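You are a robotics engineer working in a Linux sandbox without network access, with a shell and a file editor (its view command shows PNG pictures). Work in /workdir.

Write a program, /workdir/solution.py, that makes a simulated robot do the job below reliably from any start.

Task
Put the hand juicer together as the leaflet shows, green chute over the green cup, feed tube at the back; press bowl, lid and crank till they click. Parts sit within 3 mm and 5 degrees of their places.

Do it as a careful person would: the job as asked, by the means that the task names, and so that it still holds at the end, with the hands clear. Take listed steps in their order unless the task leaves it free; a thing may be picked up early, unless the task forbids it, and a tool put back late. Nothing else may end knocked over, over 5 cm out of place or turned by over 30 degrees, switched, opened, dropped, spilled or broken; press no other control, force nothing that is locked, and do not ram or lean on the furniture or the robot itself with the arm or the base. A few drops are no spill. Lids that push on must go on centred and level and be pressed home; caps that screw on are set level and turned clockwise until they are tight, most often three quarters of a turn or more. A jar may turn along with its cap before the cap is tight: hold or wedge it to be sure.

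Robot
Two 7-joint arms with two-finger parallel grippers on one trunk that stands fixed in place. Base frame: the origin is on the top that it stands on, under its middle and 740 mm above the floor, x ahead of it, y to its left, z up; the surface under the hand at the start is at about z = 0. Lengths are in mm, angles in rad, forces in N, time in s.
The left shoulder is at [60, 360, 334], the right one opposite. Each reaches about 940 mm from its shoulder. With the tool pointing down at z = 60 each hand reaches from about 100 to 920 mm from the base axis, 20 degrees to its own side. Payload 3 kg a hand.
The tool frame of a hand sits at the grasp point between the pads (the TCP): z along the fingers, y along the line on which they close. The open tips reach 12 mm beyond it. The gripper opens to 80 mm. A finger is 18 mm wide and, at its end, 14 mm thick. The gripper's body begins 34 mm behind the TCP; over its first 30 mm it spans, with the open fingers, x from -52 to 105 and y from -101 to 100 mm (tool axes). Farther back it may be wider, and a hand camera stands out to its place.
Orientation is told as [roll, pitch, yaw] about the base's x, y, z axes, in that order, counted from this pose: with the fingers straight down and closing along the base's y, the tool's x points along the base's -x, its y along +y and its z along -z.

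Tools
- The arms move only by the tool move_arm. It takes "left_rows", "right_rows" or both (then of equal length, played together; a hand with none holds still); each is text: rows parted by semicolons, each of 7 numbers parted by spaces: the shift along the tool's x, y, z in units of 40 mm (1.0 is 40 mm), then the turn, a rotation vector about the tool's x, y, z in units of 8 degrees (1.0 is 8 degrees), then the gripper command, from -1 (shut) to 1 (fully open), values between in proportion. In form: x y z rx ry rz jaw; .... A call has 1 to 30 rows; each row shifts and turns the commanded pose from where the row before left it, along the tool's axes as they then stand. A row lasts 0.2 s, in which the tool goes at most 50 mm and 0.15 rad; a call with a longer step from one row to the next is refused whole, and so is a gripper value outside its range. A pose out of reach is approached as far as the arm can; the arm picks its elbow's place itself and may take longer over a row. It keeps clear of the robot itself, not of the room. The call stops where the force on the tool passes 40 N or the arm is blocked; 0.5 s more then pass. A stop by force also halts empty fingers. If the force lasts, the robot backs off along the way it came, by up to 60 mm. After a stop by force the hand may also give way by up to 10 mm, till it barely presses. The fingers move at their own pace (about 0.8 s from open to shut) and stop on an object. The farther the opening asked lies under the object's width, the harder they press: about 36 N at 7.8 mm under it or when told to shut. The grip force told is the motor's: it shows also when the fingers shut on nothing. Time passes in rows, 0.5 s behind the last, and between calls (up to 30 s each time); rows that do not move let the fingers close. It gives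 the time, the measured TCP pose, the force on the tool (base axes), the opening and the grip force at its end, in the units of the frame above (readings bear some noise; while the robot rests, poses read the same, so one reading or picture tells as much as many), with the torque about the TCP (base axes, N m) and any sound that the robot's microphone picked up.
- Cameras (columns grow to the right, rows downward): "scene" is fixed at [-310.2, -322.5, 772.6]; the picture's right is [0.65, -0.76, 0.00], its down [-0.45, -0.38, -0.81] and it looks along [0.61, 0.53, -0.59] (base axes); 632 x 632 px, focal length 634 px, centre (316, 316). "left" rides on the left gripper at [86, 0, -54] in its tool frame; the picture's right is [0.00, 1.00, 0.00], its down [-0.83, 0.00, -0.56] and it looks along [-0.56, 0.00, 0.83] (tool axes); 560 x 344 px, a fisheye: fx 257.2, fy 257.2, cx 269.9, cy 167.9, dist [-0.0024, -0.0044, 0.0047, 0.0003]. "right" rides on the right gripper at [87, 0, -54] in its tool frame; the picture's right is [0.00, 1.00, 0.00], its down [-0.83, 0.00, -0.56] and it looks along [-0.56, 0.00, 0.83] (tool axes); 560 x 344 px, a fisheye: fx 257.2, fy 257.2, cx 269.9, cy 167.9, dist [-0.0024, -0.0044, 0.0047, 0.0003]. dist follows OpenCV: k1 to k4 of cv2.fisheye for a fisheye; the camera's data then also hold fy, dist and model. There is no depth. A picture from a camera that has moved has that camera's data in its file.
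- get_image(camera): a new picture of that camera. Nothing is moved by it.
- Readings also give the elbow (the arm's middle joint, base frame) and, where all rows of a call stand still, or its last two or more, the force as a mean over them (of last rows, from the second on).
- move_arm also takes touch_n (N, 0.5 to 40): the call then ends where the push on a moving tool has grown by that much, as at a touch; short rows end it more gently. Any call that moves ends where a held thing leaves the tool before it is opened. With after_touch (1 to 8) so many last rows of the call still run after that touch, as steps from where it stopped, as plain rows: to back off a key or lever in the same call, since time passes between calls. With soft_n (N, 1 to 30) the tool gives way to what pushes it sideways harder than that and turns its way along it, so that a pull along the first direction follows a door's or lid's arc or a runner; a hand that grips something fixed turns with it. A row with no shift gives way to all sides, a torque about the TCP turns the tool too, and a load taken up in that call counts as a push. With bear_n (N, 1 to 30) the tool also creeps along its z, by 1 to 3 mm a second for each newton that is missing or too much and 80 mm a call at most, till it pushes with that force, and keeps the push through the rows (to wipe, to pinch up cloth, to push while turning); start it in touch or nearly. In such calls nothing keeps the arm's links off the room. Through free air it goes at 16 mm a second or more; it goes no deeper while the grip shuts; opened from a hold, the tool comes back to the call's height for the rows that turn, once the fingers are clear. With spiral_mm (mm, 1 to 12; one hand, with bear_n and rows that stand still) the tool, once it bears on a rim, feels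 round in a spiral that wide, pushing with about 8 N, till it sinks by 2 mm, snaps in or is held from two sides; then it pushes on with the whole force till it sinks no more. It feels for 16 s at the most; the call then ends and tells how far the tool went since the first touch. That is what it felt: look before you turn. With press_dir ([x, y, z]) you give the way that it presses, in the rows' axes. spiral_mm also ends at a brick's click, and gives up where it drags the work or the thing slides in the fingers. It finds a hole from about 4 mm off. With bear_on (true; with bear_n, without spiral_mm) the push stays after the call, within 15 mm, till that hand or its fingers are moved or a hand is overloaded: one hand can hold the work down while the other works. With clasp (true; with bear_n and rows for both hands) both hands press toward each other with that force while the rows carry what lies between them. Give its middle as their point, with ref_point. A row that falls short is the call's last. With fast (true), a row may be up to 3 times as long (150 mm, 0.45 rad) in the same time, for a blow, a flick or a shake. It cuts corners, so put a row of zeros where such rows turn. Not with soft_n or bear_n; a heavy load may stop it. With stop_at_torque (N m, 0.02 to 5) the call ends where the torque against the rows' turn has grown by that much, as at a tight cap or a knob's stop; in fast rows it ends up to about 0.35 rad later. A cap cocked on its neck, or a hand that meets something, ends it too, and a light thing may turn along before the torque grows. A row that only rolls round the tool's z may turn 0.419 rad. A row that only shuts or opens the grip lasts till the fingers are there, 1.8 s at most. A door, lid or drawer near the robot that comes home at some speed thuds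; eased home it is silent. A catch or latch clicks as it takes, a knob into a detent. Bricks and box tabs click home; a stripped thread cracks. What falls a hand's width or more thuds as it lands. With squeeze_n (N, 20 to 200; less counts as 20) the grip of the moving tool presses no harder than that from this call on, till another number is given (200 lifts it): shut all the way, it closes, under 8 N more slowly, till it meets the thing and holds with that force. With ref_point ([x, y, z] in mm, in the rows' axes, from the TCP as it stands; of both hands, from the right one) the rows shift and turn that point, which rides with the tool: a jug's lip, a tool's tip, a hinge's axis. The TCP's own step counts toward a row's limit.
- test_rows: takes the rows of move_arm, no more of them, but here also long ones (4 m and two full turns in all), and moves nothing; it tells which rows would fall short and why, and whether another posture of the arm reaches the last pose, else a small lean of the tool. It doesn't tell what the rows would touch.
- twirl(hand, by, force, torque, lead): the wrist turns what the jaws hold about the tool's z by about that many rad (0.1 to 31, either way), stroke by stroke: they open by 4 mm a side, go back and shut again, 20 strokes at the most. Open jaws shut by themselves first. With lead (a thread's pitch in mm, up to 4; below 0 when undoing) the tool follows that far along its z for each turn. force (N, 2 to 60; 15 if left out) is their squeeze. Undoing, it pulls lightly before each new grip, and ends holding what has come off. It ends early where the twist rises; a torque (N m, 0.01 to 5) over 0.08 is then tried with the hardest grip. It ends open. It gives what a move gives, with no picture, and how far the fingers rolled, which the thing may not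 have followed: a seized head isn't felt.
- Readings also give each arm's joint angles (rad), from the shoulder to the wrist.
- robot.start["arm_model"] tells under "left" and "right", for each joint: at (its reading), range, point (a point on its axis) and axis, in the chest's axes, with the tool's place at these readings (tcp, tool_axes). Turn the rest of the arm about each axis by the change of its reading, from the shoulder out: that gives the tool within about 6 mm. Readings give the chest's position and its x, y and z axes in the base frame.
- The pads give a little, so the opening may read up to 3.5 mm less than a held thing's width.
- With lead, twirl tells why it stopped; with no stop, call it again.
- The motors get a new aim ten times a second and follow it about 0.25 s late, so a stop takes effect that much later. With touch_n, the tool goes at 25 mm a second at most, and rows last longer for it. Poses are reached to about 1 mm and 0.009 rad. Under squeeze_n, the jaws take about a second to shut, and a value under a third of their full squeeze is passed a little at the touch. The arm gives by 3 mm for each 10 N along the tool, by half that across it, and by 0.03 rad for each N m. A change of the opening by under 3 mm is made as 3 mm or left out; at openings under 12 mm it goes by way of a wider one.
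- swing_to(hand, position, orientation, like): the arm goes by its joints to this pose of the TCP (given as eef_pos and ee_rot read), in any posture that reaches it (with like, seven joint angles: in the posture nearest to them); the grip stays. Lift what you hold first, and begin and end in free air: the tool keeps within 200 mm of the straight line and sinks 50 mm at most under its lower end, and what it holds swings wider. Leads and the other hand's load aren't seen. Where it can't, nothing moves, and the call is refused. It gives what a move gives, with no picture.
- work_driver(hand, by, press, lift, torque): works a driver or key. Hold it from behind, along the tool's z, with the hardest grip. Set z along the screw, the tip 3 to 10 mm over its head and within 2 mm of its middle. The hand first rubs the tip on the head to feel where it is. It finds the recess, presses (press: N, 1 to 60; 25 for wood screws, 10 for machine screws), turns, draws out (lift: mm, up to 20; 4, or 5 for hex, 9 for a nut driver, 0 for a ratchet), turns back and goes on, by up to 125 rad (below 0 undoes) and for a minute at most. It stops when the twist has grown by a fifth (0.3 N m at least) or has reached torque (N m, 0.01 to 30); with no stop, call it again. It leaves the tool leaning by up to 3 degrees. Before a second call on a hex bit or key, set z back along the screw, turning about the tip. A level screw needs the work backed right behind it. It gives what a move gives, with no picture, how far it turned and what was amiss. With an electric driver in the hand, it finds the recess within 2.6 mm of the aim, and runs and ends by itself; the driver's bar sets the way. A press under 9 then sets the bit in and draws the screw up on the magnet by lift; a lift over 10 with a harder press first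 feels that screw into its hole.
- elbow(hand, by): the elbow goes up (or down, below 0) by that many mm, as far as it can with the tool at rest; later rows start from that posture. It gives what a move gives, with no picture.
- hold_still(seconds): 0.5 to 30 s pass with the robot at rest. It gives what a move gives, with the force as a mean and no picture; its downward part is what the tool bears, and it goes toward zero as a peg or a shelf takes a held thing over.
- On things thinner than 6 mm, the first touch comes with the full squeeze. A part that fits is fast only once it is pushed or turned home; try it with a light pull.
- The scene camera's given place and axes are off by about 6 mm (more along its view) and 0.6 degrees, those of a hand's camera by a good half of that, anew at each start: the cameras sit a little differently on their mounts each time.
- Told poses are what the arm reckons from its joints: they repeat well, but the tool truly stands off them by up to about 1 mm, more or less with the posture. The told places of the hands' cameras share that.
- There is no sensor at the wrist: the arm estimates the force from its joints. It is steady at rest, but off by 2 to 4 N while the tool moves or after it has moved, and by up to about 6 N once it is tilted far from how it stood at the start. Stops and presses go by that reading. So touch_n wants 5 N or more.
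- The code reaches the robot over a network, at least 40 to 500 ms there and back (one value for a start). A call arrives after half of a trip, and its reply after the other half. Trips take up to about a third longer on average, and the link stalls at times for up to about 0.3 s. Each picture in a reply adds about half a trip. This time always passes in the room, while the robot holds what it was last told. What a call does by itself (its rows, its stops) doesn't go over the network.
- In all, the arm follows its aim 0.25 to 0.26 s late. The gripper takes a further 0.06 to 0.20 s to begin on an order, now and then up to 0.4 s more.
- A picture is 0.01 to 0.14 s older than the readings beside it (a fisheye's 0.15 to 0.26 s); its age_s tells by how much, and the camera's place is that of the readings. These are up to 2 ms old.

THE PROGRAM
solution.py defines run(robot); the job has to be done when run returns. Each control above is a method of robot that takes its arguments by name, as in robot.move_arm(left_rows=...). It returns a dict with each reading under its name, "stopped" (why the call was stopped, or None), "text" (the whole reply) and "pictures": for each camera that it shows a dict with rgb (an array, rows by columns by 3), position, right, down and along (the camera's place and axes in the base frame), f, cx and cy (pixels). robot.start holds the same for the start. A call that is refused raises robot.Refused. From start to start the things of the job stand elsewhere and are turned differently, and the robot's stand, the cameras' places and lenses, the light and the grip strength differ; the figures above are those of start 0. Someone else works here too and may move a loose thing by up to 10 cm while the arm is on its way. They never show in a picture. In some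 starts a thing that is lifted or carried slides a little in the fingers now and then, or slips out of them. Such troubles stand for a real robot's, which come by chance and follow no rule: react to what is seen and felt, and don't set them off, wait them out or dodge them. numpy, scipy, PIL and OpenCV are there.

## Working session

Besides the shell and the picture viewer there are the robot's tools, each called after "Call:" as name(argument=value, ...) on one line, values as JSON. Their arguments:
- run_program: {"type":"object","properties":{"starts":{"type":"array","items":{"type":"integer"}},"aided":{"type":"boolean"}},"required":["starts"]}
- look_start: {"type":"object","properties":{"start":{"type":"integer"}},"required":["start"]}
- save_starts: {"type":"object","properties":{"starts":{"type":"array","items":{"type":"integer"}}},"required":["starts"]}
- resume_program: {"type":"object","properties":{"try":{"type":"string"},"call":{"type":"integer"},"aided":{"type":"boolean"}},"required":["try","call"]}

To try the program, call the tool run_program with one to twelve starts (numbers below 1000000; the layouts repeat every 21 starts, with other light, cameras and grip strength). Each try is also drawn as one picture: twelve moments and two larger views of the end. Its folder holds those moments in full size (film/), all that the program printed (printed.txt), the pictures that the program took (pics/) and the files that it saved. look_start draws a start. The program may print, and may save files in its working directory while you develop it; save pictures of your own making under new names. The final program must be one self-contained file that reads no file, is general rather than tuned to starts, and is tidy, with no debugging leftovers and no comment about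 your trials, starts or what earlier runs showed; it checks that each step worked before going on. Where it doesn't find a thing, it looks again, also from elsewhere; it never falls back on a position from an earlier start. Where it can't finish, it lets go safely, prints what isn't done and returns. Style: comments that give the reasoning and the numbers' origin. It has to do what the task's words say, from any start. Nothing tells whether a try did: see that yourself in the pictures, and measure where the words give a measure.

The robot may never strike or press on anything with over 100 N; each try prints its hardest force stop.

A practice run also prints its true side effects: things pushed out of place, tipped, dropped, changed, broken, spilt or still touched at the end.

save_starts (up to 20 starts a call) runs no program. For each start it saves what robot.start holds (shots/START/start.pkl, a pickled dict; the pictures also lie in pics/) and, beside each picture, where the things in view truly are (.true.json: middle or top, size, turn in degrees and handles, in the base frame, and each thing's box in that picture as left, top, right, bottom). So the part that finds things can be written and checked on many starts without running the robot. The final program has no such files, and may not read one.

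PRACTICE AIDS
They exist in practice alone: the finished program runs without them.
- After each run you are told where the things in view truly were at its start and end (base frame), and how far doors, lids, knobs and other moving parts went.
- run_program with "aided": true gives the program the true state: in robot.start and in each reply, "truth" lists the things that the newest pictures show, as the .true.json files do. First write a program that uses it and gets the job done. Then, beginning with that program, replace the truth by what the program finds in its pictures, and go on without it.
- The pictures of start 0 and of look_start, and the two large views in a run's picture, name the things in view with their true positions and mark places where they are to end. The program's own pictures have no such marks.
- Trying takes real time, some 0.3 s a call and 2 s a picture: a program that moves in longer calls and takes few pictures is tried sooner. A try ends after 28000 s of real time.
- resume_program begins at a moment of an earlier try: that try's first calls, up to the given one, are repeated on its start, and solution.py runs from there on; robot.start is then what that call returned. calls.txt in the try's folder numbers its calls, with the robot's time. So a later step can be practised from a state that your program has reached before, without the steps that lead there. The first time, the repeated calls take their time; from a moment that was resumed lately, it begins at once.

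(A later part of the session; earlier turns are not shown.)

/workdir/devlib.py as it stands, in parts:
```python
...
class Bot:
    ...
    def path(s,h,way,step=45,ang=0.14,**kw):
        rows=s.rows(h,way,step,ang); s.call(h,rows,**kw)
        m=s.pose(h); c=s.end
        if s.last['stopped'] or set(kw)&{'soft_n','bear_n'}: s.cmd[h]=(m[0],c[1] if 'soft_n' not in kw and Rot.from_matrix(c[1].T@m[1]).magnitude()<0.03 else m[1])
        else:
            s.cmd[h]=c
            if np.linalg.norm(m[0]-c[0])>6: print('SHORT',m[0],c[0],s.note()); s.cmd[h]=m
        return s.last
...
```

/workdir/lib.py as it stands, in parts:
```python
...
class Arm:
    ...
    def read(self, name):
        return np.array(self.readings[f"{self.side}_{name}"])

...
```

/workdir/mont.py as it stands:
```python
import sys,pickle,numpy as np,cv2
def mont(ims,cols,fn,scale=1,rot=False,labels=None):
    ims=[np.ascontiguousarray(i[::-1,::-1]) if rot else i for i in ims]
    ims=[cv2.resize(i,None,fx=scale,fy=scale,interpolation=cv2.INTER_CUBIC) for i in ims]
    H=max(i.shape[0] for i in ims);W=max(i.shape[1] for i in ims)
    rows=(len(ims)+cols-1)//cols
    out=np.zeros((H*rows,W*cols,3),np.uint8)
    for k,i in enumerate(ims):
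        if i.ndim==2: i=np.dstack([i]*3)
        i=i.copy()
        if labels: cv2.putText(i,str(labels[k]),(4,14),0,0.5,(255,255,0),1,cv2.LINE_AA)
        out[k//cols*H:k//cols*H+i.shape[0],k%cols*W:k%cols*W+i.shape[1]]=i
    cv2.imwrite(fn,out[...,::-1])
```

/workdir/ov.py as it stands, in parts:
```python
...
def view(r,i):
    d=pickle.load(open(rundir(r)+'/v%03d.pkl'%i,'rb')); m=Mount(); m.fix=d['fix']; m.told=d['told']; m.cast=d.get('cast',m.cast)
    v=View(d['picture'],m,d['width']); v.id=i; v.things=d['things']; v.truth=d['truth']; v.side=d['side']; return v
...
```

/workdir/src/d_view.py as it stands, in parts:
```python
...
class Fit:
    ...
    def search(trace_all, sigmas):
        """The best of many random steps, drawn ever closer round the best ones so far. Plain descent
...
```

Call:
run_program(starts=[165,157,160,159,164,167], aided=true)

```text
start 165: the program ran to its end; ended at 914 s after 639 calls; force stops 1, the hardest at 40 N; side effects: none; picture: runs/035_start165/film.png
truly, at the start (base frame, mm): juicer stand middle [336.0, 68.0, 58.0], turned -89.0 degrees; clear juice cup middle [243.0, -129.0, 26.0], turned -56.0 degrees; green pulp cup middle [356.0, -200.0, 26.0], turned -93.0 degrees; pip sieve middle [391.0, -118.0, 9.0], turned 16.0 degrees; orange sealing ring middle [478.0, 115.0, 20.0], turned -90.0 degrees; green wiper cage middle [182.0, 287.0, 26.0], turned 68.0 degrees; steel strainer middle [139.0, 159.0, 31.0], turned 147.0 degrees; brown auger middle [216.0, -37.0, 48.0], turned 128.0 degrees; white thrust washer middle [478.0, 40.0, 20.0], turned -90.0 degrees; green pusher middle [456.0, -207.0, 16.0], turned -77.0 degrees; juicing bowl middle [464.0, 247.0, 23.0], turned -87.0 degrees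; juicer lid middle [342.0, 283.0, 26.0], turned 115.0 degrees; crank middle [478.0, -43.0, 25.0], turned -13.0 degrees; large white ring middle [458.0, -342.0, 20.0], turned -90.0 degrees; leaflet middle [642.0, -550.0, 133.0], turned -90.0 degrees; large white ring middle [458.0, -278.0, 20.0], turned -90.0 degrees
truly, at the end (base frame, mm): juicer stand middle [336.0, 68.0, 58.0], turned -89.0 degrees; clear juice cup middle [334.0, 154.0, 38.0], turned -54.0 degrees; green pulp cup middle [338.0, -17.0, 38.0], turned 163.0 degrees; pip sieve middle [334.0, 153.0, 63.0], turned 152.0 degrees; green wiper cage middle [336.0, 69.0, 116.0], turned 118.0 degrees; steel strainer middle [336.0, 69.0, 121.0], turned 178.0 degrees; brown auger middle [335.0, 68.0, 146.0], turned 98.0 degrees; white thrust washer middle [335.0, 68.0, 150.0], turned -145.0 degrees; green pusher middle [362.0, 69.0, 176.0], turned 14.0 degrees; juicing bowl middle [336.0, 66.0, 109.0], turned -88.0 degrees; juicer lid middle [336.0, 68.0, 152.0], turned -88.0 degrees; crank middle [336.0, 27.0, 204.0], turned -89.0 degrees; leaflet middle [642.0, -550.0, 133.0], turned -90.0 degrees; large white ring middle [458.0, -342.0, 20.0], turned -90.0 degrees; small white ring middle [393.0, -342.0, 20.0], turned -90.0 degrees
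Trying again, as the washer doesn't seem to sit in its place.
Trying again, as the washer has moved.
Trying again, as there is no way to take the washer.
Trying again, as the washer lies otherwise than it seemed.
Trying again, as the washer lies otherwise than it seemed.

start 157: the program ran to its end; ended at 701 s after 580 calls; force stops 1, the hardest at 40 N; side effects: none; picture: runs/035_start157/film.png
truly, at the start (base frame, mm): juicer stand middle [331.0, 315.0, 58.0], turned -100.0 degrees; clear juice cup middle [372.0, 123.0, 26.0], turned -93.0 degrees; green pulp cup middle [354.0, 0.0, 26.0], turned 165.0 degrees; pip sieve middle [197.0, 33.0, 9.0], turned -20.0 degrees; orange sealing ring middle [458.0, 327.0, 20.0], turned -88.0 degrees; green wiper cage middle [118.0, 476.0, 26.0], turned -78.0 degrees; steel strainer middle [137.0, 206.0, 31.0], turned -169.0 degrees; brown auger middle [258.0, 110.0, 48.0], turned -16.0 degrees; white thrust washer middle [461.0, 253.0, 20.0], turned -88.0 degrees; green pusher middle [592.0, -29.0, 16.0], turned 72.0 degrees; juicing bowl middle [477.0, 514.0, 23.0], turned -85.0 degrees; juicer lid middle [346.0, 540.0, 26.0], turned 4.0 degrees; crank middle [464.0, 141.0, 39.0], turned -88.0 degrees; leaflet middle [642.0, -350.0, 133.0], turned -90.0 degrees; swivel spout middle [473.0, -389.0, 45.0], turned 180.0 degrees; grey spout rest middle [473.0, -380.0, 23.0], turned -90.0 degrees
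truly, at the end (base frame, mm): juicer stand middle [331.0, 315.0, 58.0], turned -100.0 degrees; clear juice cup middle [345.0, 401.0, 38.0], turned 63.0 degrees; green pulp cup middle [316.0, 231.0, 38.0], turned -175.0 degrees; pip sieve middle [346.0, 401.0, 63.0], turned 165.0 degrees; green wiper cage middle [331.0, 315.0, 116.0], turned -158.0 degrees; steel strainer middle [330.0, 315.0, 121.0], turned 106.0 degrees; brown auger middle [331.0, 315.0, 146.0], turned -43.0 degrees; green pusher middle [357.0, 310.0, 176.0], turned 16.0 degrees; juicing bowl middle [330.0, 313.0, 109.0], turned -99.0 degrees; juicer lid middle [331.0, 315.0, 152.0], turned -100.0 degrees; crank middle [323.0, 275.0, 204.0], turned -101.0 degrees; swivel spout middle [473.0, -389.0, 45.0], turned 180.0 degrees; leaflet middle [642.0, -350.0, 133.0], turned -90.0 degrees
Trying again, as the stand isn't where it was.

start 160: the program ran to its end; ended at 1138 s after 700 calls; force stops 1, the hardest at 40 N; side effects: none; picture: runs/035_start160/film.png
truly, at the start (base frame, mm): juicer stand middle [236.0, 132.0, 58.0], turned 6.0 degrees; clear juice cup middle [330.0, -162.0, 26.0], turned -108.0 degrees; green pulp cup middle [499.0, -175.0, 26.0], turned -169.0 degrees; orange sealing ring middle [483.0, 141.0, 20.0], turned -90.0 degrees; green wiper cage middle [210.0, 292.0, 26.0], turned -10.0 degrees; steel strainer middle [397.0, -18.0, 31.0], turned 0.0 degrees; brown auger middle [223.0, 18.0, 48.0], turned 2.0 degrees; white thrust washer middle [483.0, 66.0, 20.0], turned -90.0 degrees; green pusher middle [49.0, -141.0, 16.0], turned -153.0 degrees; juicing bowl middle [487.0, 283.0, 23.0], turned -86.0 degrees; juicer lid middle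 [342.0, 316.0, 26.0], turned -63.0 degrees; crank middle [524.0, -2.0, 17.0], turned 96.0 degrees; large white ring middle [458.0, -278.0, 20.0], turned -90.0 degrees; large white ring middle [458.0, -342.0, 20.0], turned -90.0 degrees; small white ring middle [393.0, -278.0, 20.0], turned -90.0 degrees; leaflet middle [647.0, 101.0, 133.0], turned -90.0 degrees
truly, at the end (base frame, mm): juicer stand middle [236.0, 132.0, 58.0], turned 6.0 degrees; clear juice cup middle [151.0, 123.0, 38.0], turned -177.0 degrees; green pulp cup middle [322.0, 141.0, 38.0], turned -73.0 degrees; pip sieve middle [150.0, 123.0, 63.0], turned -112.0 degrees; green wiper cage middle [236.0, 132.0, 116.0], turned 72.0 degrees; steel strainer middle [237.0, 132.0, 121.0], turned 22.0 degrees; juicing bowl middle [238.0, 132.0, 109.0], turned 6.0 degrees; juicer lid middle [236.0, 132.0, 152.0], turned 6.0 degrees; crank middle [277.0, 136.0, 204.0], turned 6.0 degrees; leaflet middle [642.0, -550.0, 133.0], turned -90.0 degrees; large white ring middle [458.0, -342.0, 20.0], turned -90.0 degrees; small white ring middle [393.0, -342.0, 20.0], turned -90.0 degrees
Trying again, as the bowl has moved.
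Trying again, as the grip on the crank failed.
Trying again, as the crank lies otherwise than it seemed.
Trying again, as the crank has slipped out.

start 159: the program ran to its end; ended at 957 s after 682 calls; force stops 0; side effects: none; picture: runs/035_start159/film.png
truly, at the start (base frame, mm): juicer stand middle [369.0, 132.0, 58.0], turned -90.0 degrees; clear juice cup middle [351.0, -101.0, 26.0], turned -136.0 degrees; green pulp cup middle [353.0, -188.0, 26.0], turned -88.0 degrees; orange sealing ring middle [478.0, 115.0, 20.0], turned -90.0 degrees; green wiper cage middle [249.0, 5.0, 26.0], turned 18.0 degrees; steel strainer middle [191.0, 248.0, 31.0], turned 74.0 degrees; white thrust washer middle [478.0, 40.0, 20.0], turned -90.0 degrees; green pusher middle [561.0, -200.0, 16.0], turned -160.0 degrees; juicing bowl middle [478.0, 298.0, 23.0], turned -90.0 degrees; juicer lid middle [316.0, 345.0, 26.0], turned -92.0 degrees; crank middle [471.0, -156.0, 16.0], turned -8.0 degrees; leaflet middle [642.0, 75.0, 133.0], turned -90.0 degrees; black cartridge middle [441.0, 510.0, 44.0], turned -90.0 degrees; swan-neck spout middle [426.0, 588.0, 79.0], turned -90.0 degrees; blue draining board middle [478.0, 0.0, 14.0], turned -90.0 degrees; large white ring middle [458.0, -278.0, 20.0], turned -90.0 degrees
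truly, at the end (base frame, mm): juicer stand middle [369.0, 132.0, 58.0], turned -90.0 degrees; clear juice cup middle [369.0, 218.0, 38.0], turned -106.0 degrees; green pulp cup middle [369.0, 47.0, 38.0], turned 168.0 degrees; pip sieve middle [369.0, 218.0, 63.0], turned 43.0 degrees; green wiper cage middle [369.0, 131.0, 116.0], turned 34.0 degrees; steel strainer middle [369.0, 132.0, 121.0], turned 13.0 degrees; brown auger middle [369.0, 132.0, 146.0], turned -89.0 degrees; green pusher middle [395.0, 132.0, 176.0], turned 110.0 degrees; juicing bowl middle [369.0, 131.0, 109.0], turned -90.0 degrees; juicer lid middle [369.0, 132.0, 152.0], turned -90.0 degrees; crank middle [368.0, 91.0, 204.0], turned -92.0 degrees; leaflet middle [642.0, -550.0, 133.0], turned -90.0 degrees; large white ring middle [458.0, -342.0, 20.0], turned -90.0 degrees; small white ring middle [393.0, -342.0, 20.0], turned -90.0 degrees
Trying again, as the crank didn't pass to the other hand.
Trying again, as the crank lies otherwise than it seemed.
Trying again, as the crank has slipped out.

start 164: the program ran to its end; ended at 806 s after 563 calls; force stops 0; side effects: none; picture: runs/035_start164/film.png
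truly, at the start (base frame, mm): juicer stand middle [347.0, 112.0, 58.0], turned -95.0 degrees; clear juice cup middle [360.0, -80.0, 26.0], turned -150.0 degrees; green pulp cup middle [189.0, -140.0, 26.0], turned 8.0 degrees; pip sieve middle [183.0, -53.0, 9.0], turned 71.0 degrees; orange sealing ring middle [478.0, 115.0, 20.0], turned -90.0 degrees; green wiper cage middle [207.0, 322.0, 26.0], turned -128.0 degrees; steel strainer middle [212.0, 139.0, 31.0], turned 169.0 degrees; brown auger middle [191.0, 52.0, 48.0], turned -148.0 degrees; white thrust washer middle [478.0, 40.0, 20.0], turned -90.0 degrees; green pusher middle [544.0, -195.0, 16.0], turned -68.0 degrees; juicing bowl middle [605.0, 359.0, 23.0], turned -7.0 degrees; juicer lid middle [348.0, 341.0, 26.0], turned -78.0 degrees; crank middle [376.0, -189.0, 9.0], turned 34.0 degrees; leaflet middle [642.0, 79.0, 133.0], turned -90.0 degrees; large white ring middle [458.0, -278.0, 20.0], turned -90.0 degrees; small white ring middle [393.0, -278.0, 20.0], turned -90.0 degrees
truly, at the end (base frame, mm): juicer stand middle [347.0, 112.0, 58.0], turned -95.0 degrees; clear juice cup middle [355.0, 199.0, 38.0], turned 25.0 degrees; green pulp cup middle [339.0, 27.0, 38.0], turned 18.0 degrees; pip sieve middle [354.0, 199.0, 63.0], turned 51.0 degrees; green wiper cage middle [347.0, 113.0, 116.0], turned -70.0 degrees; steel strainer middle [347.0, 112.0, 121.0], turned 179.0 degrees; brown auger middle [347.0, 112.0, 146.0], turned 177.0 degrees; green pusher middle [373.0, 110.0, 176.0], turned -164.0 degrees; juicing bowl middle [347.0, 110.0, 109.0], turned -95.0 degrees; juicer lid middle [347.0, 112.0, 152.0], turned -95.0 degrees; crank middle [342.0, 71.0, 204.0], turned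 -97.0 degrees; leaflet middle [642.0, -550.0, 133.0], turned -90.0 degrees; large white ring middle [458.0, -342.0, 20.0], turned -90.0 degrees; small white ring middle [393.0, -342.0, 20.0], turned -90.0 degrees
Trying again, as the hand didn't get down to the cage.

start 167: the program ran to its end; ended at 635 s after 501 calls; force stops 0; side effects: none; picture: runs/035_start167/film.png
truly, at the start (base frame, mm): juicer stand middle [298.0, 135.0, 58.0], turned -6.0 degrees; clear juice cup middle [364.0, -85.0, 26.0], turned 86.0 degrees; green pulp cup middle [345.0, -183.0, 26.0], turned -91.0 degrees; pip sieve middle [161.0, -146.0, 9.0], turned -39.0 degrees; orange sealing ring middle [490.0, 143.0, 20.0], turned -93.0 degrees; green wiper cage middle [247.0, 276.0, 26.0], turned -99.0 degrees; steel strainer middle [311.0, 7.0, 31.0], turned -129.0 degrees; brown auger middle [288.0, -87.0, 48.0], turned 131.0 degrees; white thrust washer middle [486.0, 68.0, 20.0], turned -93.0 degrees; green pusher middle [548.0, -188.0, 16.0], turned 68.0 degrees; juicing bowl middle [478.0, 298.0, 23.0], turned -90.0 degrees; juicer lid middle [367.0, 275.0, 26.0], turned 74.0 degrees; crank middle [164.0, 4.0, 9.0], turned -171.0 degrees; leaflet middle [643.0, 128.0, 133.0], turned -89.0 degrees; large white ring middle [458.0, -278.0, 20.0], turned -90.0 degrees; large white ring middle [458.0, -342.0, 20.0], turned -90.0 degrees
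truly, at the end (base frame, mm): juicer stand middle [298.0, 135.0, 58.0], turned -6.0 degrees; clear juice cup middle [213.0, 143.0, 38.0], turned 50.0 degrees; green pulp cup middle [383.0, 126.0, 38.0], turned -82.0 degrees; pip sieve middle [212.0, 143.0, 63.0], turned -75.0 degrees; green wiper cage middle [298.0, 135.0, 116.0], turned -75.0 degrees; steel strainer middle [298.0, 135.0, 121.0], turned 166.0 degrees; green pusher middle [301.0, 162.0, 176.0], turned 77.0 degrees; juicing bowl middle [300.0, 135.0, 109.0], turned -5.0 degrees; juicer lid middle [298.0, 135.0, 152.0], turned -6.0 degrees; crank middle [339.0, 131.0, 204.0], turned -6.0 degrees; leaflet middle [642.0, -550.0, 133.0], turned -90.0 degrees; large white ring middle [458.0, -342.0, 20.0], turned -90.0 degrees; small white ring middle [393.0, -342.0, 20.0], turned -90.0 degrees
```

```bash
cd /workdir; python3 sm.py 35 | cut -c1-3000
```

```text
035_start157: | clear#82 | clear c#82 R 0.3/0.3 {REFUSED #98 swing_to 344 399 192 } | green c#110 R 0.0/0.0 | sieve#137 R 0.3/0.3 {REFUSED #153 swing_to 347 402 159 } | ring#166 R 0.0/0.0 <#188 57.1 stopped in row 1 (right hand): FORCE 40 N   []> | inspect#191 | bowl#214 L 0.6/0.6 snap | cage#261 L 1.1/1.1 <#283 2.9   swung> SLID[49](0.28>0.72 #1) | straine#294 R 0.3/0.3 {REFUSED #317 swing_to 293 304 232 } | auger#331 R 0.0/0.0 | washer#357 R 0.0/0.0 hand[63]0.43 | lid#381 L 0.6/0.6 fit_[67]0.43 fit_[68]0.41 !!the stand isn't where it was L 0.6/0.6 {refind stand [71, 72] True 331 314 -0 tilt 0.0 err -0.1 -0.5 -0.0 y-0.0 m0.00/0.72 1s} | lid#435 L 0.6/0.6 snap | pusher#482 R 0.0/0.0 | crank#510 R1 0.1/0.0 {unpeg tilt -0.076 blue 0.124} snap | inspect#550 {end t701 real 973 swings 108}
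035_start159: <#31 80.0   swung> | clear#82 | clear c#82 R 0.0/0.0 m0.34(v18) sits[22]0.48 | green c#108 R 0.3/0.3 | sieve#134 R 0.3/0.3 | ring#160 R 0.0/0.0 | inspect#183 | bowl#203 R 0.0/0.0 snap | cage#242 R 0.0/0.0 | straine#265 R 0.0/0.0 | auger#294 L 0.3/0.3 hand[57]0.48 | washer#330 L 0.0/0.0 HERR[-1.3, -3.7, -0.7] | lid#355 R 0.0/0.0 m0.35(v64) m0.34(v65) snap | pusher#399 R 0.0/0.0 | crank#429 R5relay 0.1/0.0 hand[78]0.18 HERR[-7.9, 3.8, 3.8] !!the crank didn't pass to the other hand R5 0.1/0.2 hand[79]0.22 HERR[1.6, -0.5, -8.8] hand[80]0.25 HERR[2.0, 0.0, -10.2] | crank#484 R3relay 0.2/0.0 !!the crank lies otherwise than it seemed | crank#498 R4relay 0.1/0.0 <#519 0.0 stopped (right hand): the held thing left the tool; the commanded pose is now the measured one thud swung> !!the crank has slipped out {refind crank [86, 87] True 437 -32 7 tilt 1.6 err -1.2 -1.1 -2.6 m0.37/0.48 15s} | inspect#534 sits[88,0.47 | crank#556 {no plan} L7 0.6/0.6 SLID[95](0.42>0.59 #2) | crank#592 L2relay 0.2/0.1 hand[101]0.47 MISS[0.9, -0.6, -0.5, -2.0] snap | inspect#657 fit_[105,0.48 sits[105,0.48 {end t957 real 1352 swings 129}
035_start160: <#31 80.0   swung> | clear#82 | clear c#82 R 0.3/0.3 | green c#108 R 0.0/0.0 | sieve#134 R 0.6/0.6 | ring#161 R 0.0/0.0 <#184 57.8 stopped in row 1 (right hand): FORCE 40 N   []> | inspect#187 | bowl#208 R 0.0/0.0 m0.21(v43) {refind bowl [43] True 500 345 -1 tilt 0.0 err 1.7 -0.7 -0.7 y-0.4 m0.41/0.64 1s} !!the bowl has moved | bowl#218 R 0.0/0.0 snap | cage#254 R 0.0/0.0 | straine#286 R 0.0/0.0 | auger#313 R 0.0/0.0 | washer#336 R 0.0/0.0 | lid#363 R 0.0/0.0 snap | pusher#400 t L 0.6/0.6 | crank#463 L5relay 0.1/0.0 <#486 0.0 stopped in row 1 (left hand): the held thing left the tool  []> !!the grip on the crank failed | crank#487 L4relay 0.3/0.0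 m0.32(v87) !!the crank lies otherwise than it seemed | crank#505 L5relay 0.4/0.0 <#531 0.0 stopped (left hand): the held thing left the tool; the commanded pose is now the measured one thud, thud swung> !!the crank has slipped out {refind crank [91, 92] True 180 81 7 tilt 1.6 err -4.8 1.2 -5.7 m0.36/0.51 19s} | inspect#544 | crank#566 {no plan} L7 0.6/0.6 SLID[100](0.58>0.67 #1) HERR[-1.4, -3.9, -13.1] HERR[-1.7, -3.2, -12.2] | crank#598 L2relay 0.2/0.1 hand[106]0.46 snap | inspect#663 {end t1138 real 1257 swings 142}
035_start164: | clear#83 | clear c#83 R 0.0/0.0 | green c#111 L 0.3/0.3 | sieve#143 L 0.3/0.3 | ring#169 R 0.0/0.0 | inspect#202 | bowl#222 L 0.0/0.0 snap | cage#270 t*4 R 0.0/0.0 {REFUSED #281 swing_to 214 286 148 } <#286 19.0   ['right hand out of reach,']> !!the hand didn't get down to the cage | cage#286 t*4 R 0.6/0.5 SLID[51](0.28>0.48 #1) | straine#319 R 0.3/0.3 | auger#348 R 0.3/0.3 HERR[-1.1, -0.5, 4.2] | washer#380 R 0.3/0.3 | lid#407 R 0.0/0.0 snap | pusher#444 R 0.0/0.0 | crank#474 L2relay 0.1/0.1 hand[83]0.41 HERR[-1.0, 0.4, 3.6] snap | inspect#536 fit_[87,0.12 {end t806 real 1038 swings 99}
035_start165: <#31 79.9   swung> | clear#82 [crank to 201 17 2]R7 0.2/0.2 | clear c#113 R 0.3/0.3 | green c#138 R 0.3/0.3 | sieve#164 R 0.0/0.0 | ring#191 R 0.0/0.0 | inspect#216 | bowl#236 R 0.0/0.0 snap | cage#269 t*7 R 0.6/0.6 SLID[54](0.32>0.74 #1) | straine#308 R 0.3/0.3 | auger#337 L 0.0/0.0 | washer#369 L 0.0/0.0 SLID[68](0.26>0.35 #5) HERR[1.7, -7.8, -3.1] hand[69]0.36 HERR[1.4, -8.3, -2.7] SLID[70](0.30>0.42 #2) HERR[1.5, -8.9, -3.8] hand[71]0.35 HERR[1.7, -9.6, 1.4] hand[72]0.27 HERR[1.8, -9.5, 1.9] <#413 43.7  thud []> sits[73]0.24 !!NOT SITTING MISS[-57.9, -279.0, -148.2] !!the washer doesn't seem to sit in its place | washer#416 R 0.0/0.0 m0.00(v74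) {refind washer [74] True 300 -4 31 tilt 0.0 err 244.3 -124.6 31.5 m0.15/0.26 2s} !!the washer has moved | washer#429 {no plan} !!there is no way to take the washer {refind washer [75, 76] True 63 117 10 tilt 0.4 err 7.3 -3.6 10.1 m0.32/0.40 3s} | washer#445 R 0.6/0.3 !!the washer lies otherwise than it seemed | washer#462 R 0.6/0.3 !!the washer lies otherwise than it seemed | washer#474 R 0.6/0.6 | lid#500 R 0.0/0.0 snap | pusher#540 R 0.0/0.0 | crank#568 R1 0.3/0.0 snap | inspect#613 {end t914 real 1132 swings 112}
035_start167: | clear#83 | clear c#83 R 0.3/0.3 | green c#108 R 0.3/0.3 | sieve#133 R 0.6/0.6 | ring#159 R 0.0/0.0 | inspect#191 | bowl#212 R 0.0/0.0 snap | cage#248 R 0.0/0.0 | straine#271 R 0.0/0.0 | auger#298 R 0.3/0.3 | washer#324 R 0.0/0.0 | lid#350 R 0.0/0.0 snap | pusher#388 R 0.0/0.0 | crank#414 L4relay 0.3/0.0 hand[81]0.49 snap | inspect#474 {end t635 real 897 swings 72}
```

```bash
cd /workdir; cat ov.py; grep -n -A14 "== ring" runs/035_start157/log.txt | cut -c1-200; grep -E "\[(67|68)\]" runs/035_start157/log.txt | grep -v "score 0.[012]" | cut -c1-150;  grep -A62 "== washer call 369" runs/035_start165/log.txt | grep -v fit_near | cut -c1-170
```

```text
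"""ov.py run ids [names] : overlay of the things as known at the NEXT view"""
import sys,pickle,glob,os
sys.path.insert(0,'/workdir')
from lib import *
from mont import mont
def rundir(r): return glob.glob('/workdir/runs/%03d_start%s'%(int(str(r).split(':')[0]),(str(r)+':*').split(':')[1]))[0]
def view(r,i):
    d=pickle.load(open(rundir(r)+'/v%03d.pkl'%i,'rb')); m=Mount(); m.fix=d['fix']; m.told=d['told']; m.cast=d.get('cast',m.cast)
    v=View(d['picture'],m,d['width']); v.id=i; v.things=d['things']; v.truth=d['truth']; v.side=d['side']; return v
def draw(v,items,k=1.5,every=3):
    im=cv2.resize(v.rgb,None,fx=k,fy=k,interpolation=cv2.INTER_CUBIC)
    for s,f in items:
        for q in Trace(v,s,f,1,[o for o in items if o[1] is not f]).pixels[::every]: cv2.circle(im,tuple(((q+0.5)*k).astype(int)),0,(255,0,0))
    return im
if __name__=='__main__':
    r=sys.argv[1]; ids=list(map(int,sys.argv[2].split(','))); k=float(sys.argv[3]) if len(sys.argv)>3 else 1.2; ims=[]
    for i in ids:
        v=view(r,i); th=view(r,i+1).things if os.path.exists(rundir(r)+'/v%03d.pkl'%(i+1)) else v.things
        ims.append(draw(v,[(SHAPES[n],f) for n,f in th.items()],k))
    mont(ims,2 if k>1 else 3,'/workdir/tmp/o.png',1,labels=list(map(str,ids)))
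77:== ring call 166 t202 real 531
78-  plan ring right grip 0 cost 1.8 lean 0.00 0.00 to 329 314 82
79-    sight confirm ring [33] merit 0.56 score 0.81 at 457.9 328.2 18.3 step -0.1 1.2 -1.9 err -0.1 1.2 0.2
80-      #175 t213 r {'touch_n': 6.0} pos 458.6 327.9 68.5 F 0.0 0.9 3.2 w 62.6   []
81-    sight confirm ring [33, 34] merit 0.52 score 0.79 at 457.7 328.0 18.3 step -0.2 -0.2 0.1 err -0.3 1.0 0.2
82-      #178 t217 r {'touch_n': 6.0} pos 457.8 328.0 28.3 F 0.9 -0.3 1.4 w 62.6   []
83-      #179 t218 r {'squeeze_n': 20} pos 457.9 328.1 28.7 F 1.4 -0.9 1.0 w 46.1   []
84-    fit in_hand [35] score 0.75 shown 0.83 step 0.1 -0.0 0.3 / 0.0 0.2 -0.0
85-    fit in_hand [35] score 0.74 shown 0.83 step -0.3 -0.0 0.6 / 0.0 0.5 -0.0
86-    held err -0.4 -0.1 0.6 stand err -2.2 -0.4 -0.1 y-0.1
87-    fit fit_near [35] score 0.67 shown 0.60 step -0.8 1.6 0.1 / 0.1 -0.1 0.1
88-      #186 t227 r {'touch_n': 14} pos 330.7 315.4 100.3 F 1.3 -1.9 1.0 w 46.1   []
89-      #187 t229 r {'touch_n': 14} pos 330.6 315.5 94.1 F -0.1 1.1 4.8 w 46.1   []
90-      #188 t230 r {} pos 330.6 315.4 94.1 F -0.2 2.1 2.9 w 57.1 stopped in row 1 (right hand): the force on the tool passed its limit at 40 N (the readings are from after the stop)  []
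91-    fit fit_near [36] score 0.70 shown 0.86 step 0.1 0.0 -0.3 / 0.1 -0.1 -0.0
    fit in_hand [67] score 0.68 shown 0.85 step 1.0 -0.4 0.3 / -0.0 -0.7 0.3
    fit in_hand [67] score 0.68 shown 0.85 step 0.9 -0.4 0.4 / -0.0 -0.8 0.3
    fit fit_near [67] score 0.43 shown 0.06 step 0.0 -2.1 -0.0 / 0.0 -0.0 -0.0
    fit fit_near [67] score 0.44 shown 0.06 step 0.1 -2.3 -0.0 / -0.0 -0.0 -0.0
    fit fit_near [67] score 0.30 shown 0.08 step 1.3 -7.3 -0.1 / 0.0 -0.1 -2.9
    fit in_hand [68] score 0.63 shown 0.86 step -0.1 -0.0 0.3 / -0.0 -0.2 -0.0
    fit in_hand [68] score 0.63 shown 0.86 step -0.2 -0.0 0.4 / -0.0 -0.4 -0.0
    fit fit_near [68] score 0.41 shown 0.34 step -0.6 -1.1 -0.2 / -0.0 0.1 0.1
    fit fit_near [68] score 0.40 shown 0.34 step -0.7 -1.4 -0.2 / -0.1 0.1 0.3
== washer call 369 t517 real 814
  plan washer left grip 0 cost 2.0 lean 0.00 0.00 to 334 67 148
    sight confirm washer [66] merit 0.56 score 0.72 at 478.5 39.1 17.4 step 0.1 -1.7 -2.0 err 0.5 -0.9 -0.5
      #379 t533 l {'touch_n': 6.0} pos 479.2 39.1 67.3 F 0.3 0.6 0.1 w 43.7   []
    sight confirm washer [66, 67] merit 0.55 score 0.72 at 478.1 39.2 18.7 step -0.4 0.1 1.3 err 0.1 -0.8 0.9
      #382 t537 l {'touch_n': 6.0} pos 479.0 38.6 28.7 F 0.4 0.1 1.3 w 43.7   []
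      #383 t539 l {'squeeze_n': 200} pos 479.0 38.8 29.0 F 0.3 0.9 1.4 w 25.0   []
    fit in_hand [68] score 0.26 shown 0.70 step 1.1 -0.2 0.9 / 0.0 0.0 0.0
    fit in_hand [68] score 0.33 shown 0.71 step 4.1 0.4 0.8 / -0.0 0.9 -0.0
    fit in_hand [68] score 0.32 shown 0.70 step 3.3 0.4 1.3 / -0.0 -12.1 -0.0
    fit in_hand [68] score 0.34 shown 0.71 step 6.8 0.1 -2.0 / -0.0 19.1 0.0
    fit in_hand [68] score 0.29 shown 0.67 step 2.4 -0.0 0.7 / 0.0 8.7 -0.0
    fit in_hand [68] score 0.35 shown 0.72 step 1.5 0.2 7.4 / 0.0 -9.8 -0.0
    held err 1.7 -7.8 -3.1 stand err -1.7 0.2 0.4 y0.0
      #390 t550 l {'touch_n': 6.0} pos 334.1 73.5 202.5 F -0.1 0.5 1.0 w 25.0 stopped in row 7 (left hand): TOUCH  []
    fit in_hand [69] score 0.36 shown 0.70 step 0.3 -0.1 0.3 / -0.0 -0.2 -0.0
    fit in_hand [69] score 0.38 shown 0.71 step 2.1 0.0 -1.5 / -0.0 -2.7 0.0
    fit in_hand [69] score 0.36 shown 0.71 step 0.7 -0.1 -0.1 / -0.0 -15.2 -0.0
    fit in_hand [69] score 0.39 shown 0.72 step 1.0 0.0 -0.4 / -0.0 -4.7 -0.0
    fit in_hand [69] score 0.42 shown 0.67 step 5.7 -0.0 8.4 / 0.0 0.4 -0.0
    fit in_hand [69] score 0.39 shown 0.71 step 1.9 0.1 -1.4 / -0.0 7.7 -0.0
    held err 1.4 -8.3 -2.7 stand err -1.9 -0.0 1.0 y0.1
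      #395 t556 l {'touch_n': 6.0} pos 333.8 74.7 202.1 F 0.5 0.2 0.9 w 25.0 stopped in row 8 (left hand): TOUCH  []
    fit in_hand [70] score 0.30 shown 0.71 step 0.3 -0.3 0.4 / 0.0 -0.2 -0.0
    fit in_hand [70] score 0.36 shown 0.70 step -4.0 0.5 2.2 / -0.0 -4.8 0.0
    fit in_hand [70] score 0.42 shown 0.67 step 2.0 0.0 2.5 / -0.0 18.1 0.0
    fit in_hand [70] score 0.36 shown 0.70 step -2.6 0.6 1.0 / -0.0 8.3 0.0
    fit in_hand [70] score 0.37 shown 0.67 step 1.8 0.0 2.7 / -0.0 4.0 0.0
    fit in_hand [70] score 0.33 shown 0.73 step 4.3 -0.1 -3.9 / -0.0 7.9 -0.0
    held err 1.5 -8.9 -3.8 stand err -1.8 -0.3 0.9 y0.2
      #400 t563 l {'touch_n': 6.0} pos 334.9 78.4 196.5 F 1.0 0.5 1.1 w 25.0 stopped in row 8 (left hand): TOUCH  []
    fit in_hand [71] score 0.35 shown 0.67 step 0.0 0.0 0.2 / -0.0 -0.0 0.0
    fit in_hand [71] score 0.35 shown 0.67 step -0.3 0.0 0.3 / -0.0 -0.0 0.0
    fit in_hand [71] score 0.28 shown 0.69 step -0.4 -0.0 -4.2 / -0.0 -8.7 0.0
    fit in_hand [71] score 0.32 shown 0.68 step -5.2 0.1 -5.0 / -0.0 -7.0 -0.0
    fit in_hand [71] score 0.30 shown 0.69 step 1.6 0.0 -0.2 / 0.0 -13.2 -0.0
    fit in_hand [71] score 0.33 shown 0.70 step 0.7 0.1 -5.1 / -0.0 -5.3 -0.0
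    held err 1.7 -9.6 1.4 stand err -1.8 -0.5 1.2 y0.2
      #405 t570 l {'touch_n': 6.0} pos 333.0 81.7 193.9 F 0.9 1.2 2.7 w 25.0   []
      #406 t571 l {'touch_n': 6.0} pos 333.1 81.6 193.4 F 1.6 -0.6 0.7 w 24.7 stopped in row 1 (left hand): TOUCH  []
    fit in_hand [72] score 0.27 shown 0.65 step -0.0 0.0 0.1 / -0.0 -0.1 0.0
    fit in_hand [72] score 0.23 shown 0.64 step 0.5 0.0 6.6 / -0.0 -3.1 0.0
    fit in_hand [72] score 0.29 shown 0.67 step -2.7 0.0 -4.8 / 0.0 -8.1 -0.0
    fit in_hand [72] score 0.29 shown 0.67 step -4.7 0.1 -5.6 / -0.0 -8.7 -0.0
    fit in_hand [72] score 0.24 shown 0.71 step -0.4 -0.1 2.3 / -0.0 -4.4 -0.0
    fit in_hand [72] score 0.33 shown 0.70 step 4.0 -0.2 -5.3 / 0.0 -4.8 -0.0
    held err 1.8 -9.5 1.9 stand err -1.3 -0.6 2.0 y-0.2
      #411 t577 l {'touch_n': 6.0} pos 331.0 81.8 192.8 F 1.4 0.3 0.2 w 24.7   []
      #412 t579 l {'touch_n': 6.0} pos 330.8 81.6 174.3 F 0.8 -0.2 0.6 w 24.7 stopped in row 1 (left hand): TOUCH  []
      #413 t581 l {} pos 330.7 81.6 174.4 F 0.5 -0.2 0.3 w 43.7  thud []
    fit sits [73] score 0.24 shown 0.78 step 0.3 -0.4 6.9 / 0.1 -0.0 0.0
  !! NOT SITTING
    TRUE miss -57.9 -279.0 -148.2  stand err -0.9 -0.2 1.7 y-0.5
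  !! the washer doesn't seem to sit in its place
== washer call 416 t583 real 875
  plan washer right grip 0 cost 2.1 lean 0.00 0.00 to 335 68 150
    sight confirm washer [74] merit 0.00 score 0.01 at 333.9 71.0 168.2 step 0.0 0.4 0.1 err 277.9 -50.0 168.3
```

```bash
cd /workdir; python3 ov.py 35:165 67,68,69,70 1.3
```

```text
(no output)
```

View /workdir/tmp/o.png

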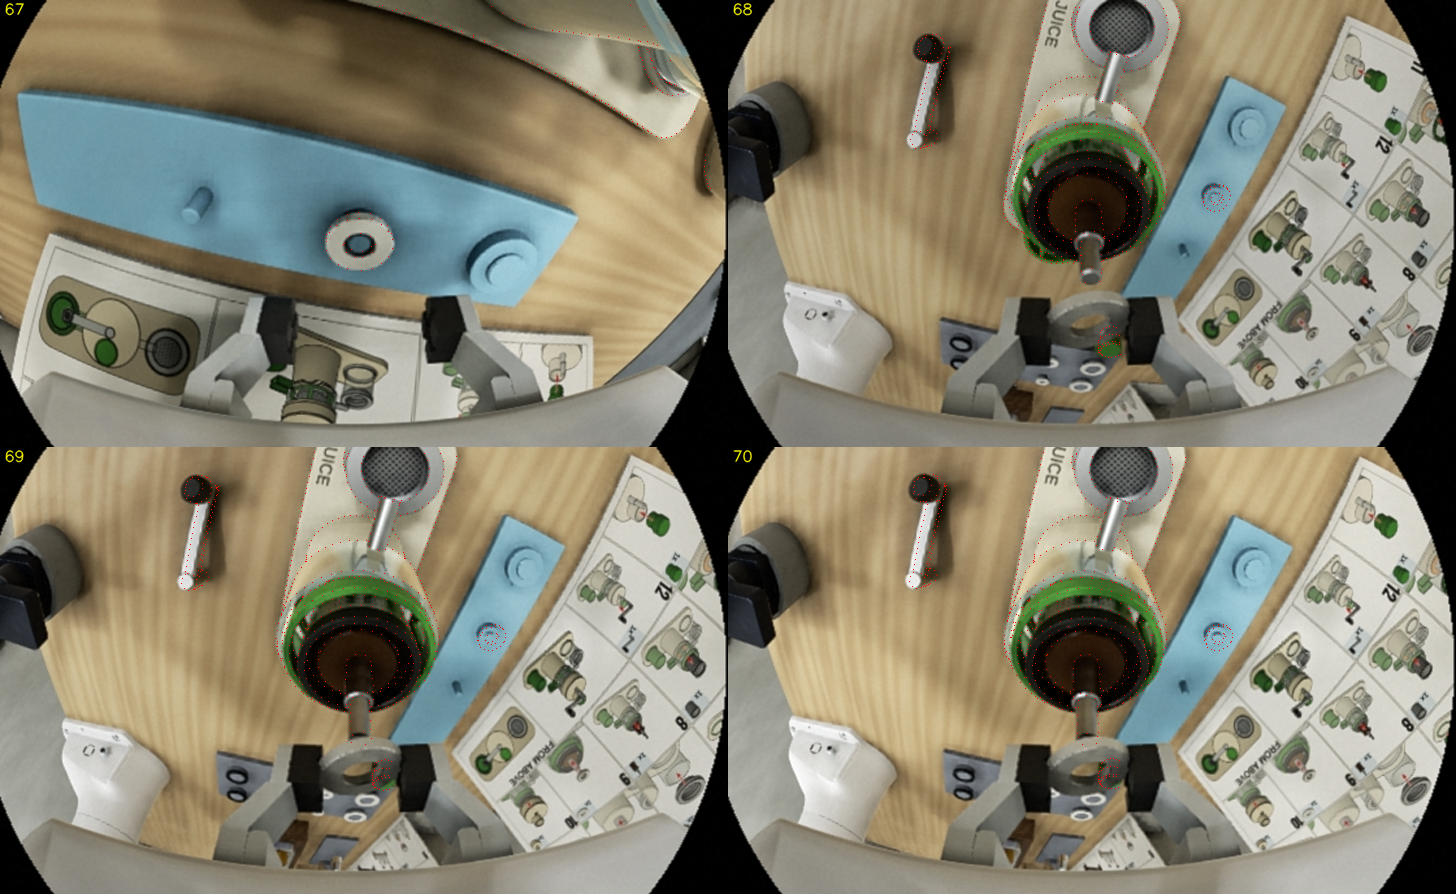

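```bash
cd /workdir; cat > tmp/ws.py <<'EOF'
import glob,re,sys
name=sys.argv[1]
for d in sorted(glob.glob('/workdir/runs/0[23]*/log.txt')):
    if int(d.split('/')[3][:3])<26: continue
    L=open(d).read().split('\n'); cur=None
    for i,l in enumerate(L):
        if l.strip().startswith('plan'): cur=l
        if 'squeeze_n' in l and cur and 'plan '+name in cur:
            w=re.search(r' w (\S+)',l)[1]; z=l.split('pos')[1].split()[2]
            nx=[x for x in L[i:i+14] if 'in_hand' in x]; h=[x for x in L[i:i+14] if 'held err' in x]
            pv=[x for x in L[i-4:i] if 'confirm' in x]
            if nx: print(d.split('/')[3][:3]+':'+d.split('/')[3][9:],cur.split()[2][0],cur.split('lean')[1].split()[0],'z',z,'w',w,nx[0].split()[2],nx[0].split()[4],max(x.split()[4] for x in nx),h[0].split('stand')[0].split('err')[1] if h else '','| pre',pv[-1].split('err')[1] if pv and 'err' in pv[-1] else '')
EOF
python3 tmp/ws.py washer | cut -c1-110
```

```text
026:44 l 0.00 z 29.0 w 25.2 [61] 0.61 0.61  -0.6 -1.2 1.7  | pre  0.8 1.1 1.3
026:45 r 0.00 z 28.8 w 27.0 [81] 0.55 0.61  1.3 1.9 -0.2  | pre  0.4 0.6 0.3
026:52 r 0.00 z 29.2 w 26.9 [61] 0.63 0.65  0.1 1.6 0.8  | pre  -1.1 0.2 1.1
027:46 r 0.30 z 29.0 w 24.8 [74] 0.22 0.39  -0.8 2.0 -1.2  | pre  0.5 -0.3 0.1
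027:49 l 0.00 z 28.7 w 25.3 [88] 0.55 0.58  0.4 -0.8 -0.6  | pre  1.4 -0.5 0.2
027:50 r 0.00 z 28.6 w 25.6 [59] 0.43 0.44  1.6 1.1 -0.7  | pre  1.4 -0.6 0.4
027:53 l 0.30 z 30.0 w 25.7 [65] 0.59 0.66  -1.5 -1.1 -0.0  | pre  -0.6 1.4 0.7
027:54 l 0.00 z 28.0 w 25.7 [63] 0.25 0.66  0.4 -1.9 -1.2  | pre  1.6 0.0 -0.9
027:55 r 0.00 z 29.5 w 25.9 [69] 0.59 0.64  -0.7 0.1 1.0  | pre  -0.6 -1.2 1.3
027:57 r 0.30 z 28.7 w 25.9 [57] 0.61 0.66  -0.8 1.4 -0.9  | pre  -0.1 -0.5 -0.0
027:58 l 0.00 z 28.6 w 25.2 [64] 0.60 0.60  -1.3 -0.4 0.9  | pre  -0.8 -0.0 1.3
027:59 r 0.00 z 28.0 w 25.8 [59] 0.63 0.65  0.9 0.5 0.2  | pre  -0.4 -0.7 0.6
027:61 r 0.00 z 29.0 w 25.8 [64] 0.57 0.60  -0.2 0.7 0.2  | pre  -0.0 -0.8 0.2
029:76 r 0.00 z 29.1 w 25.9 [84] 0.65 0.67  -1.3 1.6 1.3  | pre  -0.1 0.2 0.9
029:83 r 0.00 z 29.2 w 26.0 [72] 0.30 0.66  -0.8 1.9 0.7  | pre  0.8 0.4 0.6
030:85 r 0.00 z 13.1 w 26.1 [90] 0.67 0.67  -0.1 2.2 -0.1  | pre  -1.3 2.0 0.1
030:86 l 0.00 z 27.4 w 26.1 [70] 0.67 0.67  -0.9 -2.2 -1.9  | pre  1.1 -0.6 -1.2
030:86 l 0.01 z 27.3 w 25.4 [88] 0.52 0.52  3.4 -0.9 -1.4  | pre  1.4 -0.6 -0.9
030:93 r 0.55 z 29.4 w 25.9 [77] 0.64 0.64  0.7 0.7 -1.5  | pre  0.7 0.5 -0.1
031:105 r 0.30 z 29.0 w 25.9 [64] 0.59 0.59  1.1 1.4 -1.7  | pre  0.4 0.2 -0.2
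031:107 r 0.30 z 28.4 w 26.4 [62] 0.67 0.67  1.1 1.4 -1.3  | pre  1.2 0.6 -1.0
031:114 l 0.00 z 28.7 w 25.7 [101] 0.18 0.65  -1.7 -5.2 -0.3  | pre  0.7 -1.1 0.7
034:126 r 0.00 z 29.8 w 25.7 [73] 0.23 0.62  -0.8 4.7 -1.1  | pre  -0.3 0.6 1.2
034:131 r 0.30 z 29.2 w 26.6 [62] 0.62 0.64  -0.9 1.7 -1.0  | pre  -0.6 0.5 -0.1
034:132 r 0.30 z 29.2 w 25.9 [65] 0.21 0.44  0.7 0.3 -4.3  | pre  0.5 -0.5 0.2
034:135 r 0.30 z 28.9 w 26.9 [78] 0.58 0.60  -0.1 1.2 -0.7  | pre  0.4 -0.3 0.1
034:136 r 0.00 z 28.2 w 26.9 [64] 0.27 0.57  1.0 3.5 -1.7  | pre  1.0 -1.2 -0.2
034:144 l 0.00 z 27.7 w 25.8 [87] 0.57 0.63  0.1 -1.7 -1.7  | pre  1.6 0.4 -0.5
035:157 r 0.00 z 28.3 w 26.7 [63] 0.43 0.44  -1.2 2.2 -0.8  | pre  -1.2 0.3 0.1
035:159 l 0.00 z 28.1 w 25.7 [62] 0.61 0.62  -1.3 -3.7 -0.7  | pre  0.2 0.6 0.0
035:160 r 0.00 z 28.3 w 25.8 [64] 0.54 0.61  0.9 0.4 -0.6  | pre  0.5 -0.4 -0.1
035:164 r 0.30 z 29.3 w 25.9 [66] 0.66 0.67  -0.7 0.4 -0.3  | pre  0.7 -0.2 0.3
035:165 l 0.00 z 29.0 w 25.0 [68] 0.26 0.39  1.7 -7.8 -3.1  | pre  0.1 -0.8 0.9
035:165 r 0.55 z 16.1 w 26.4 [83] 0.59 0.63  0.6 0.6 -0.7  | pre  0.7 0.5 -0.2
035:167 r 0.00 z 28.7 w 26.3 [64] 0.66 0.67  -0.3 1.2 -0.0  | pre  0.5 0.8 0.4
```

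```bash
cd /workdir; cat > tmp/wc.py <<'EOF'
import sys; sys.path.insert(0,'/workdir')
from ov import *
C=[('27:46',74),('27:50',59),('34:132',65),('35:157',63),('35:165',68),('31:114',101),('34:126',73),('34:136',64),('27:54',63),('29:83',72),('35:167',64),('35:159',62)]
ims=[cv2.resize(view(r,i).rgb[195:295,200:345],None,fx=2.6,fy=2.6,interpolation=cv2.INTER_CUBIC) for r,i in C]
mont(ims,4,'/workdir/tmp/o.png',1,labels=[r for r,i in C])
EOF
python3 tmp/wc.py
```

```text
(no output)
```

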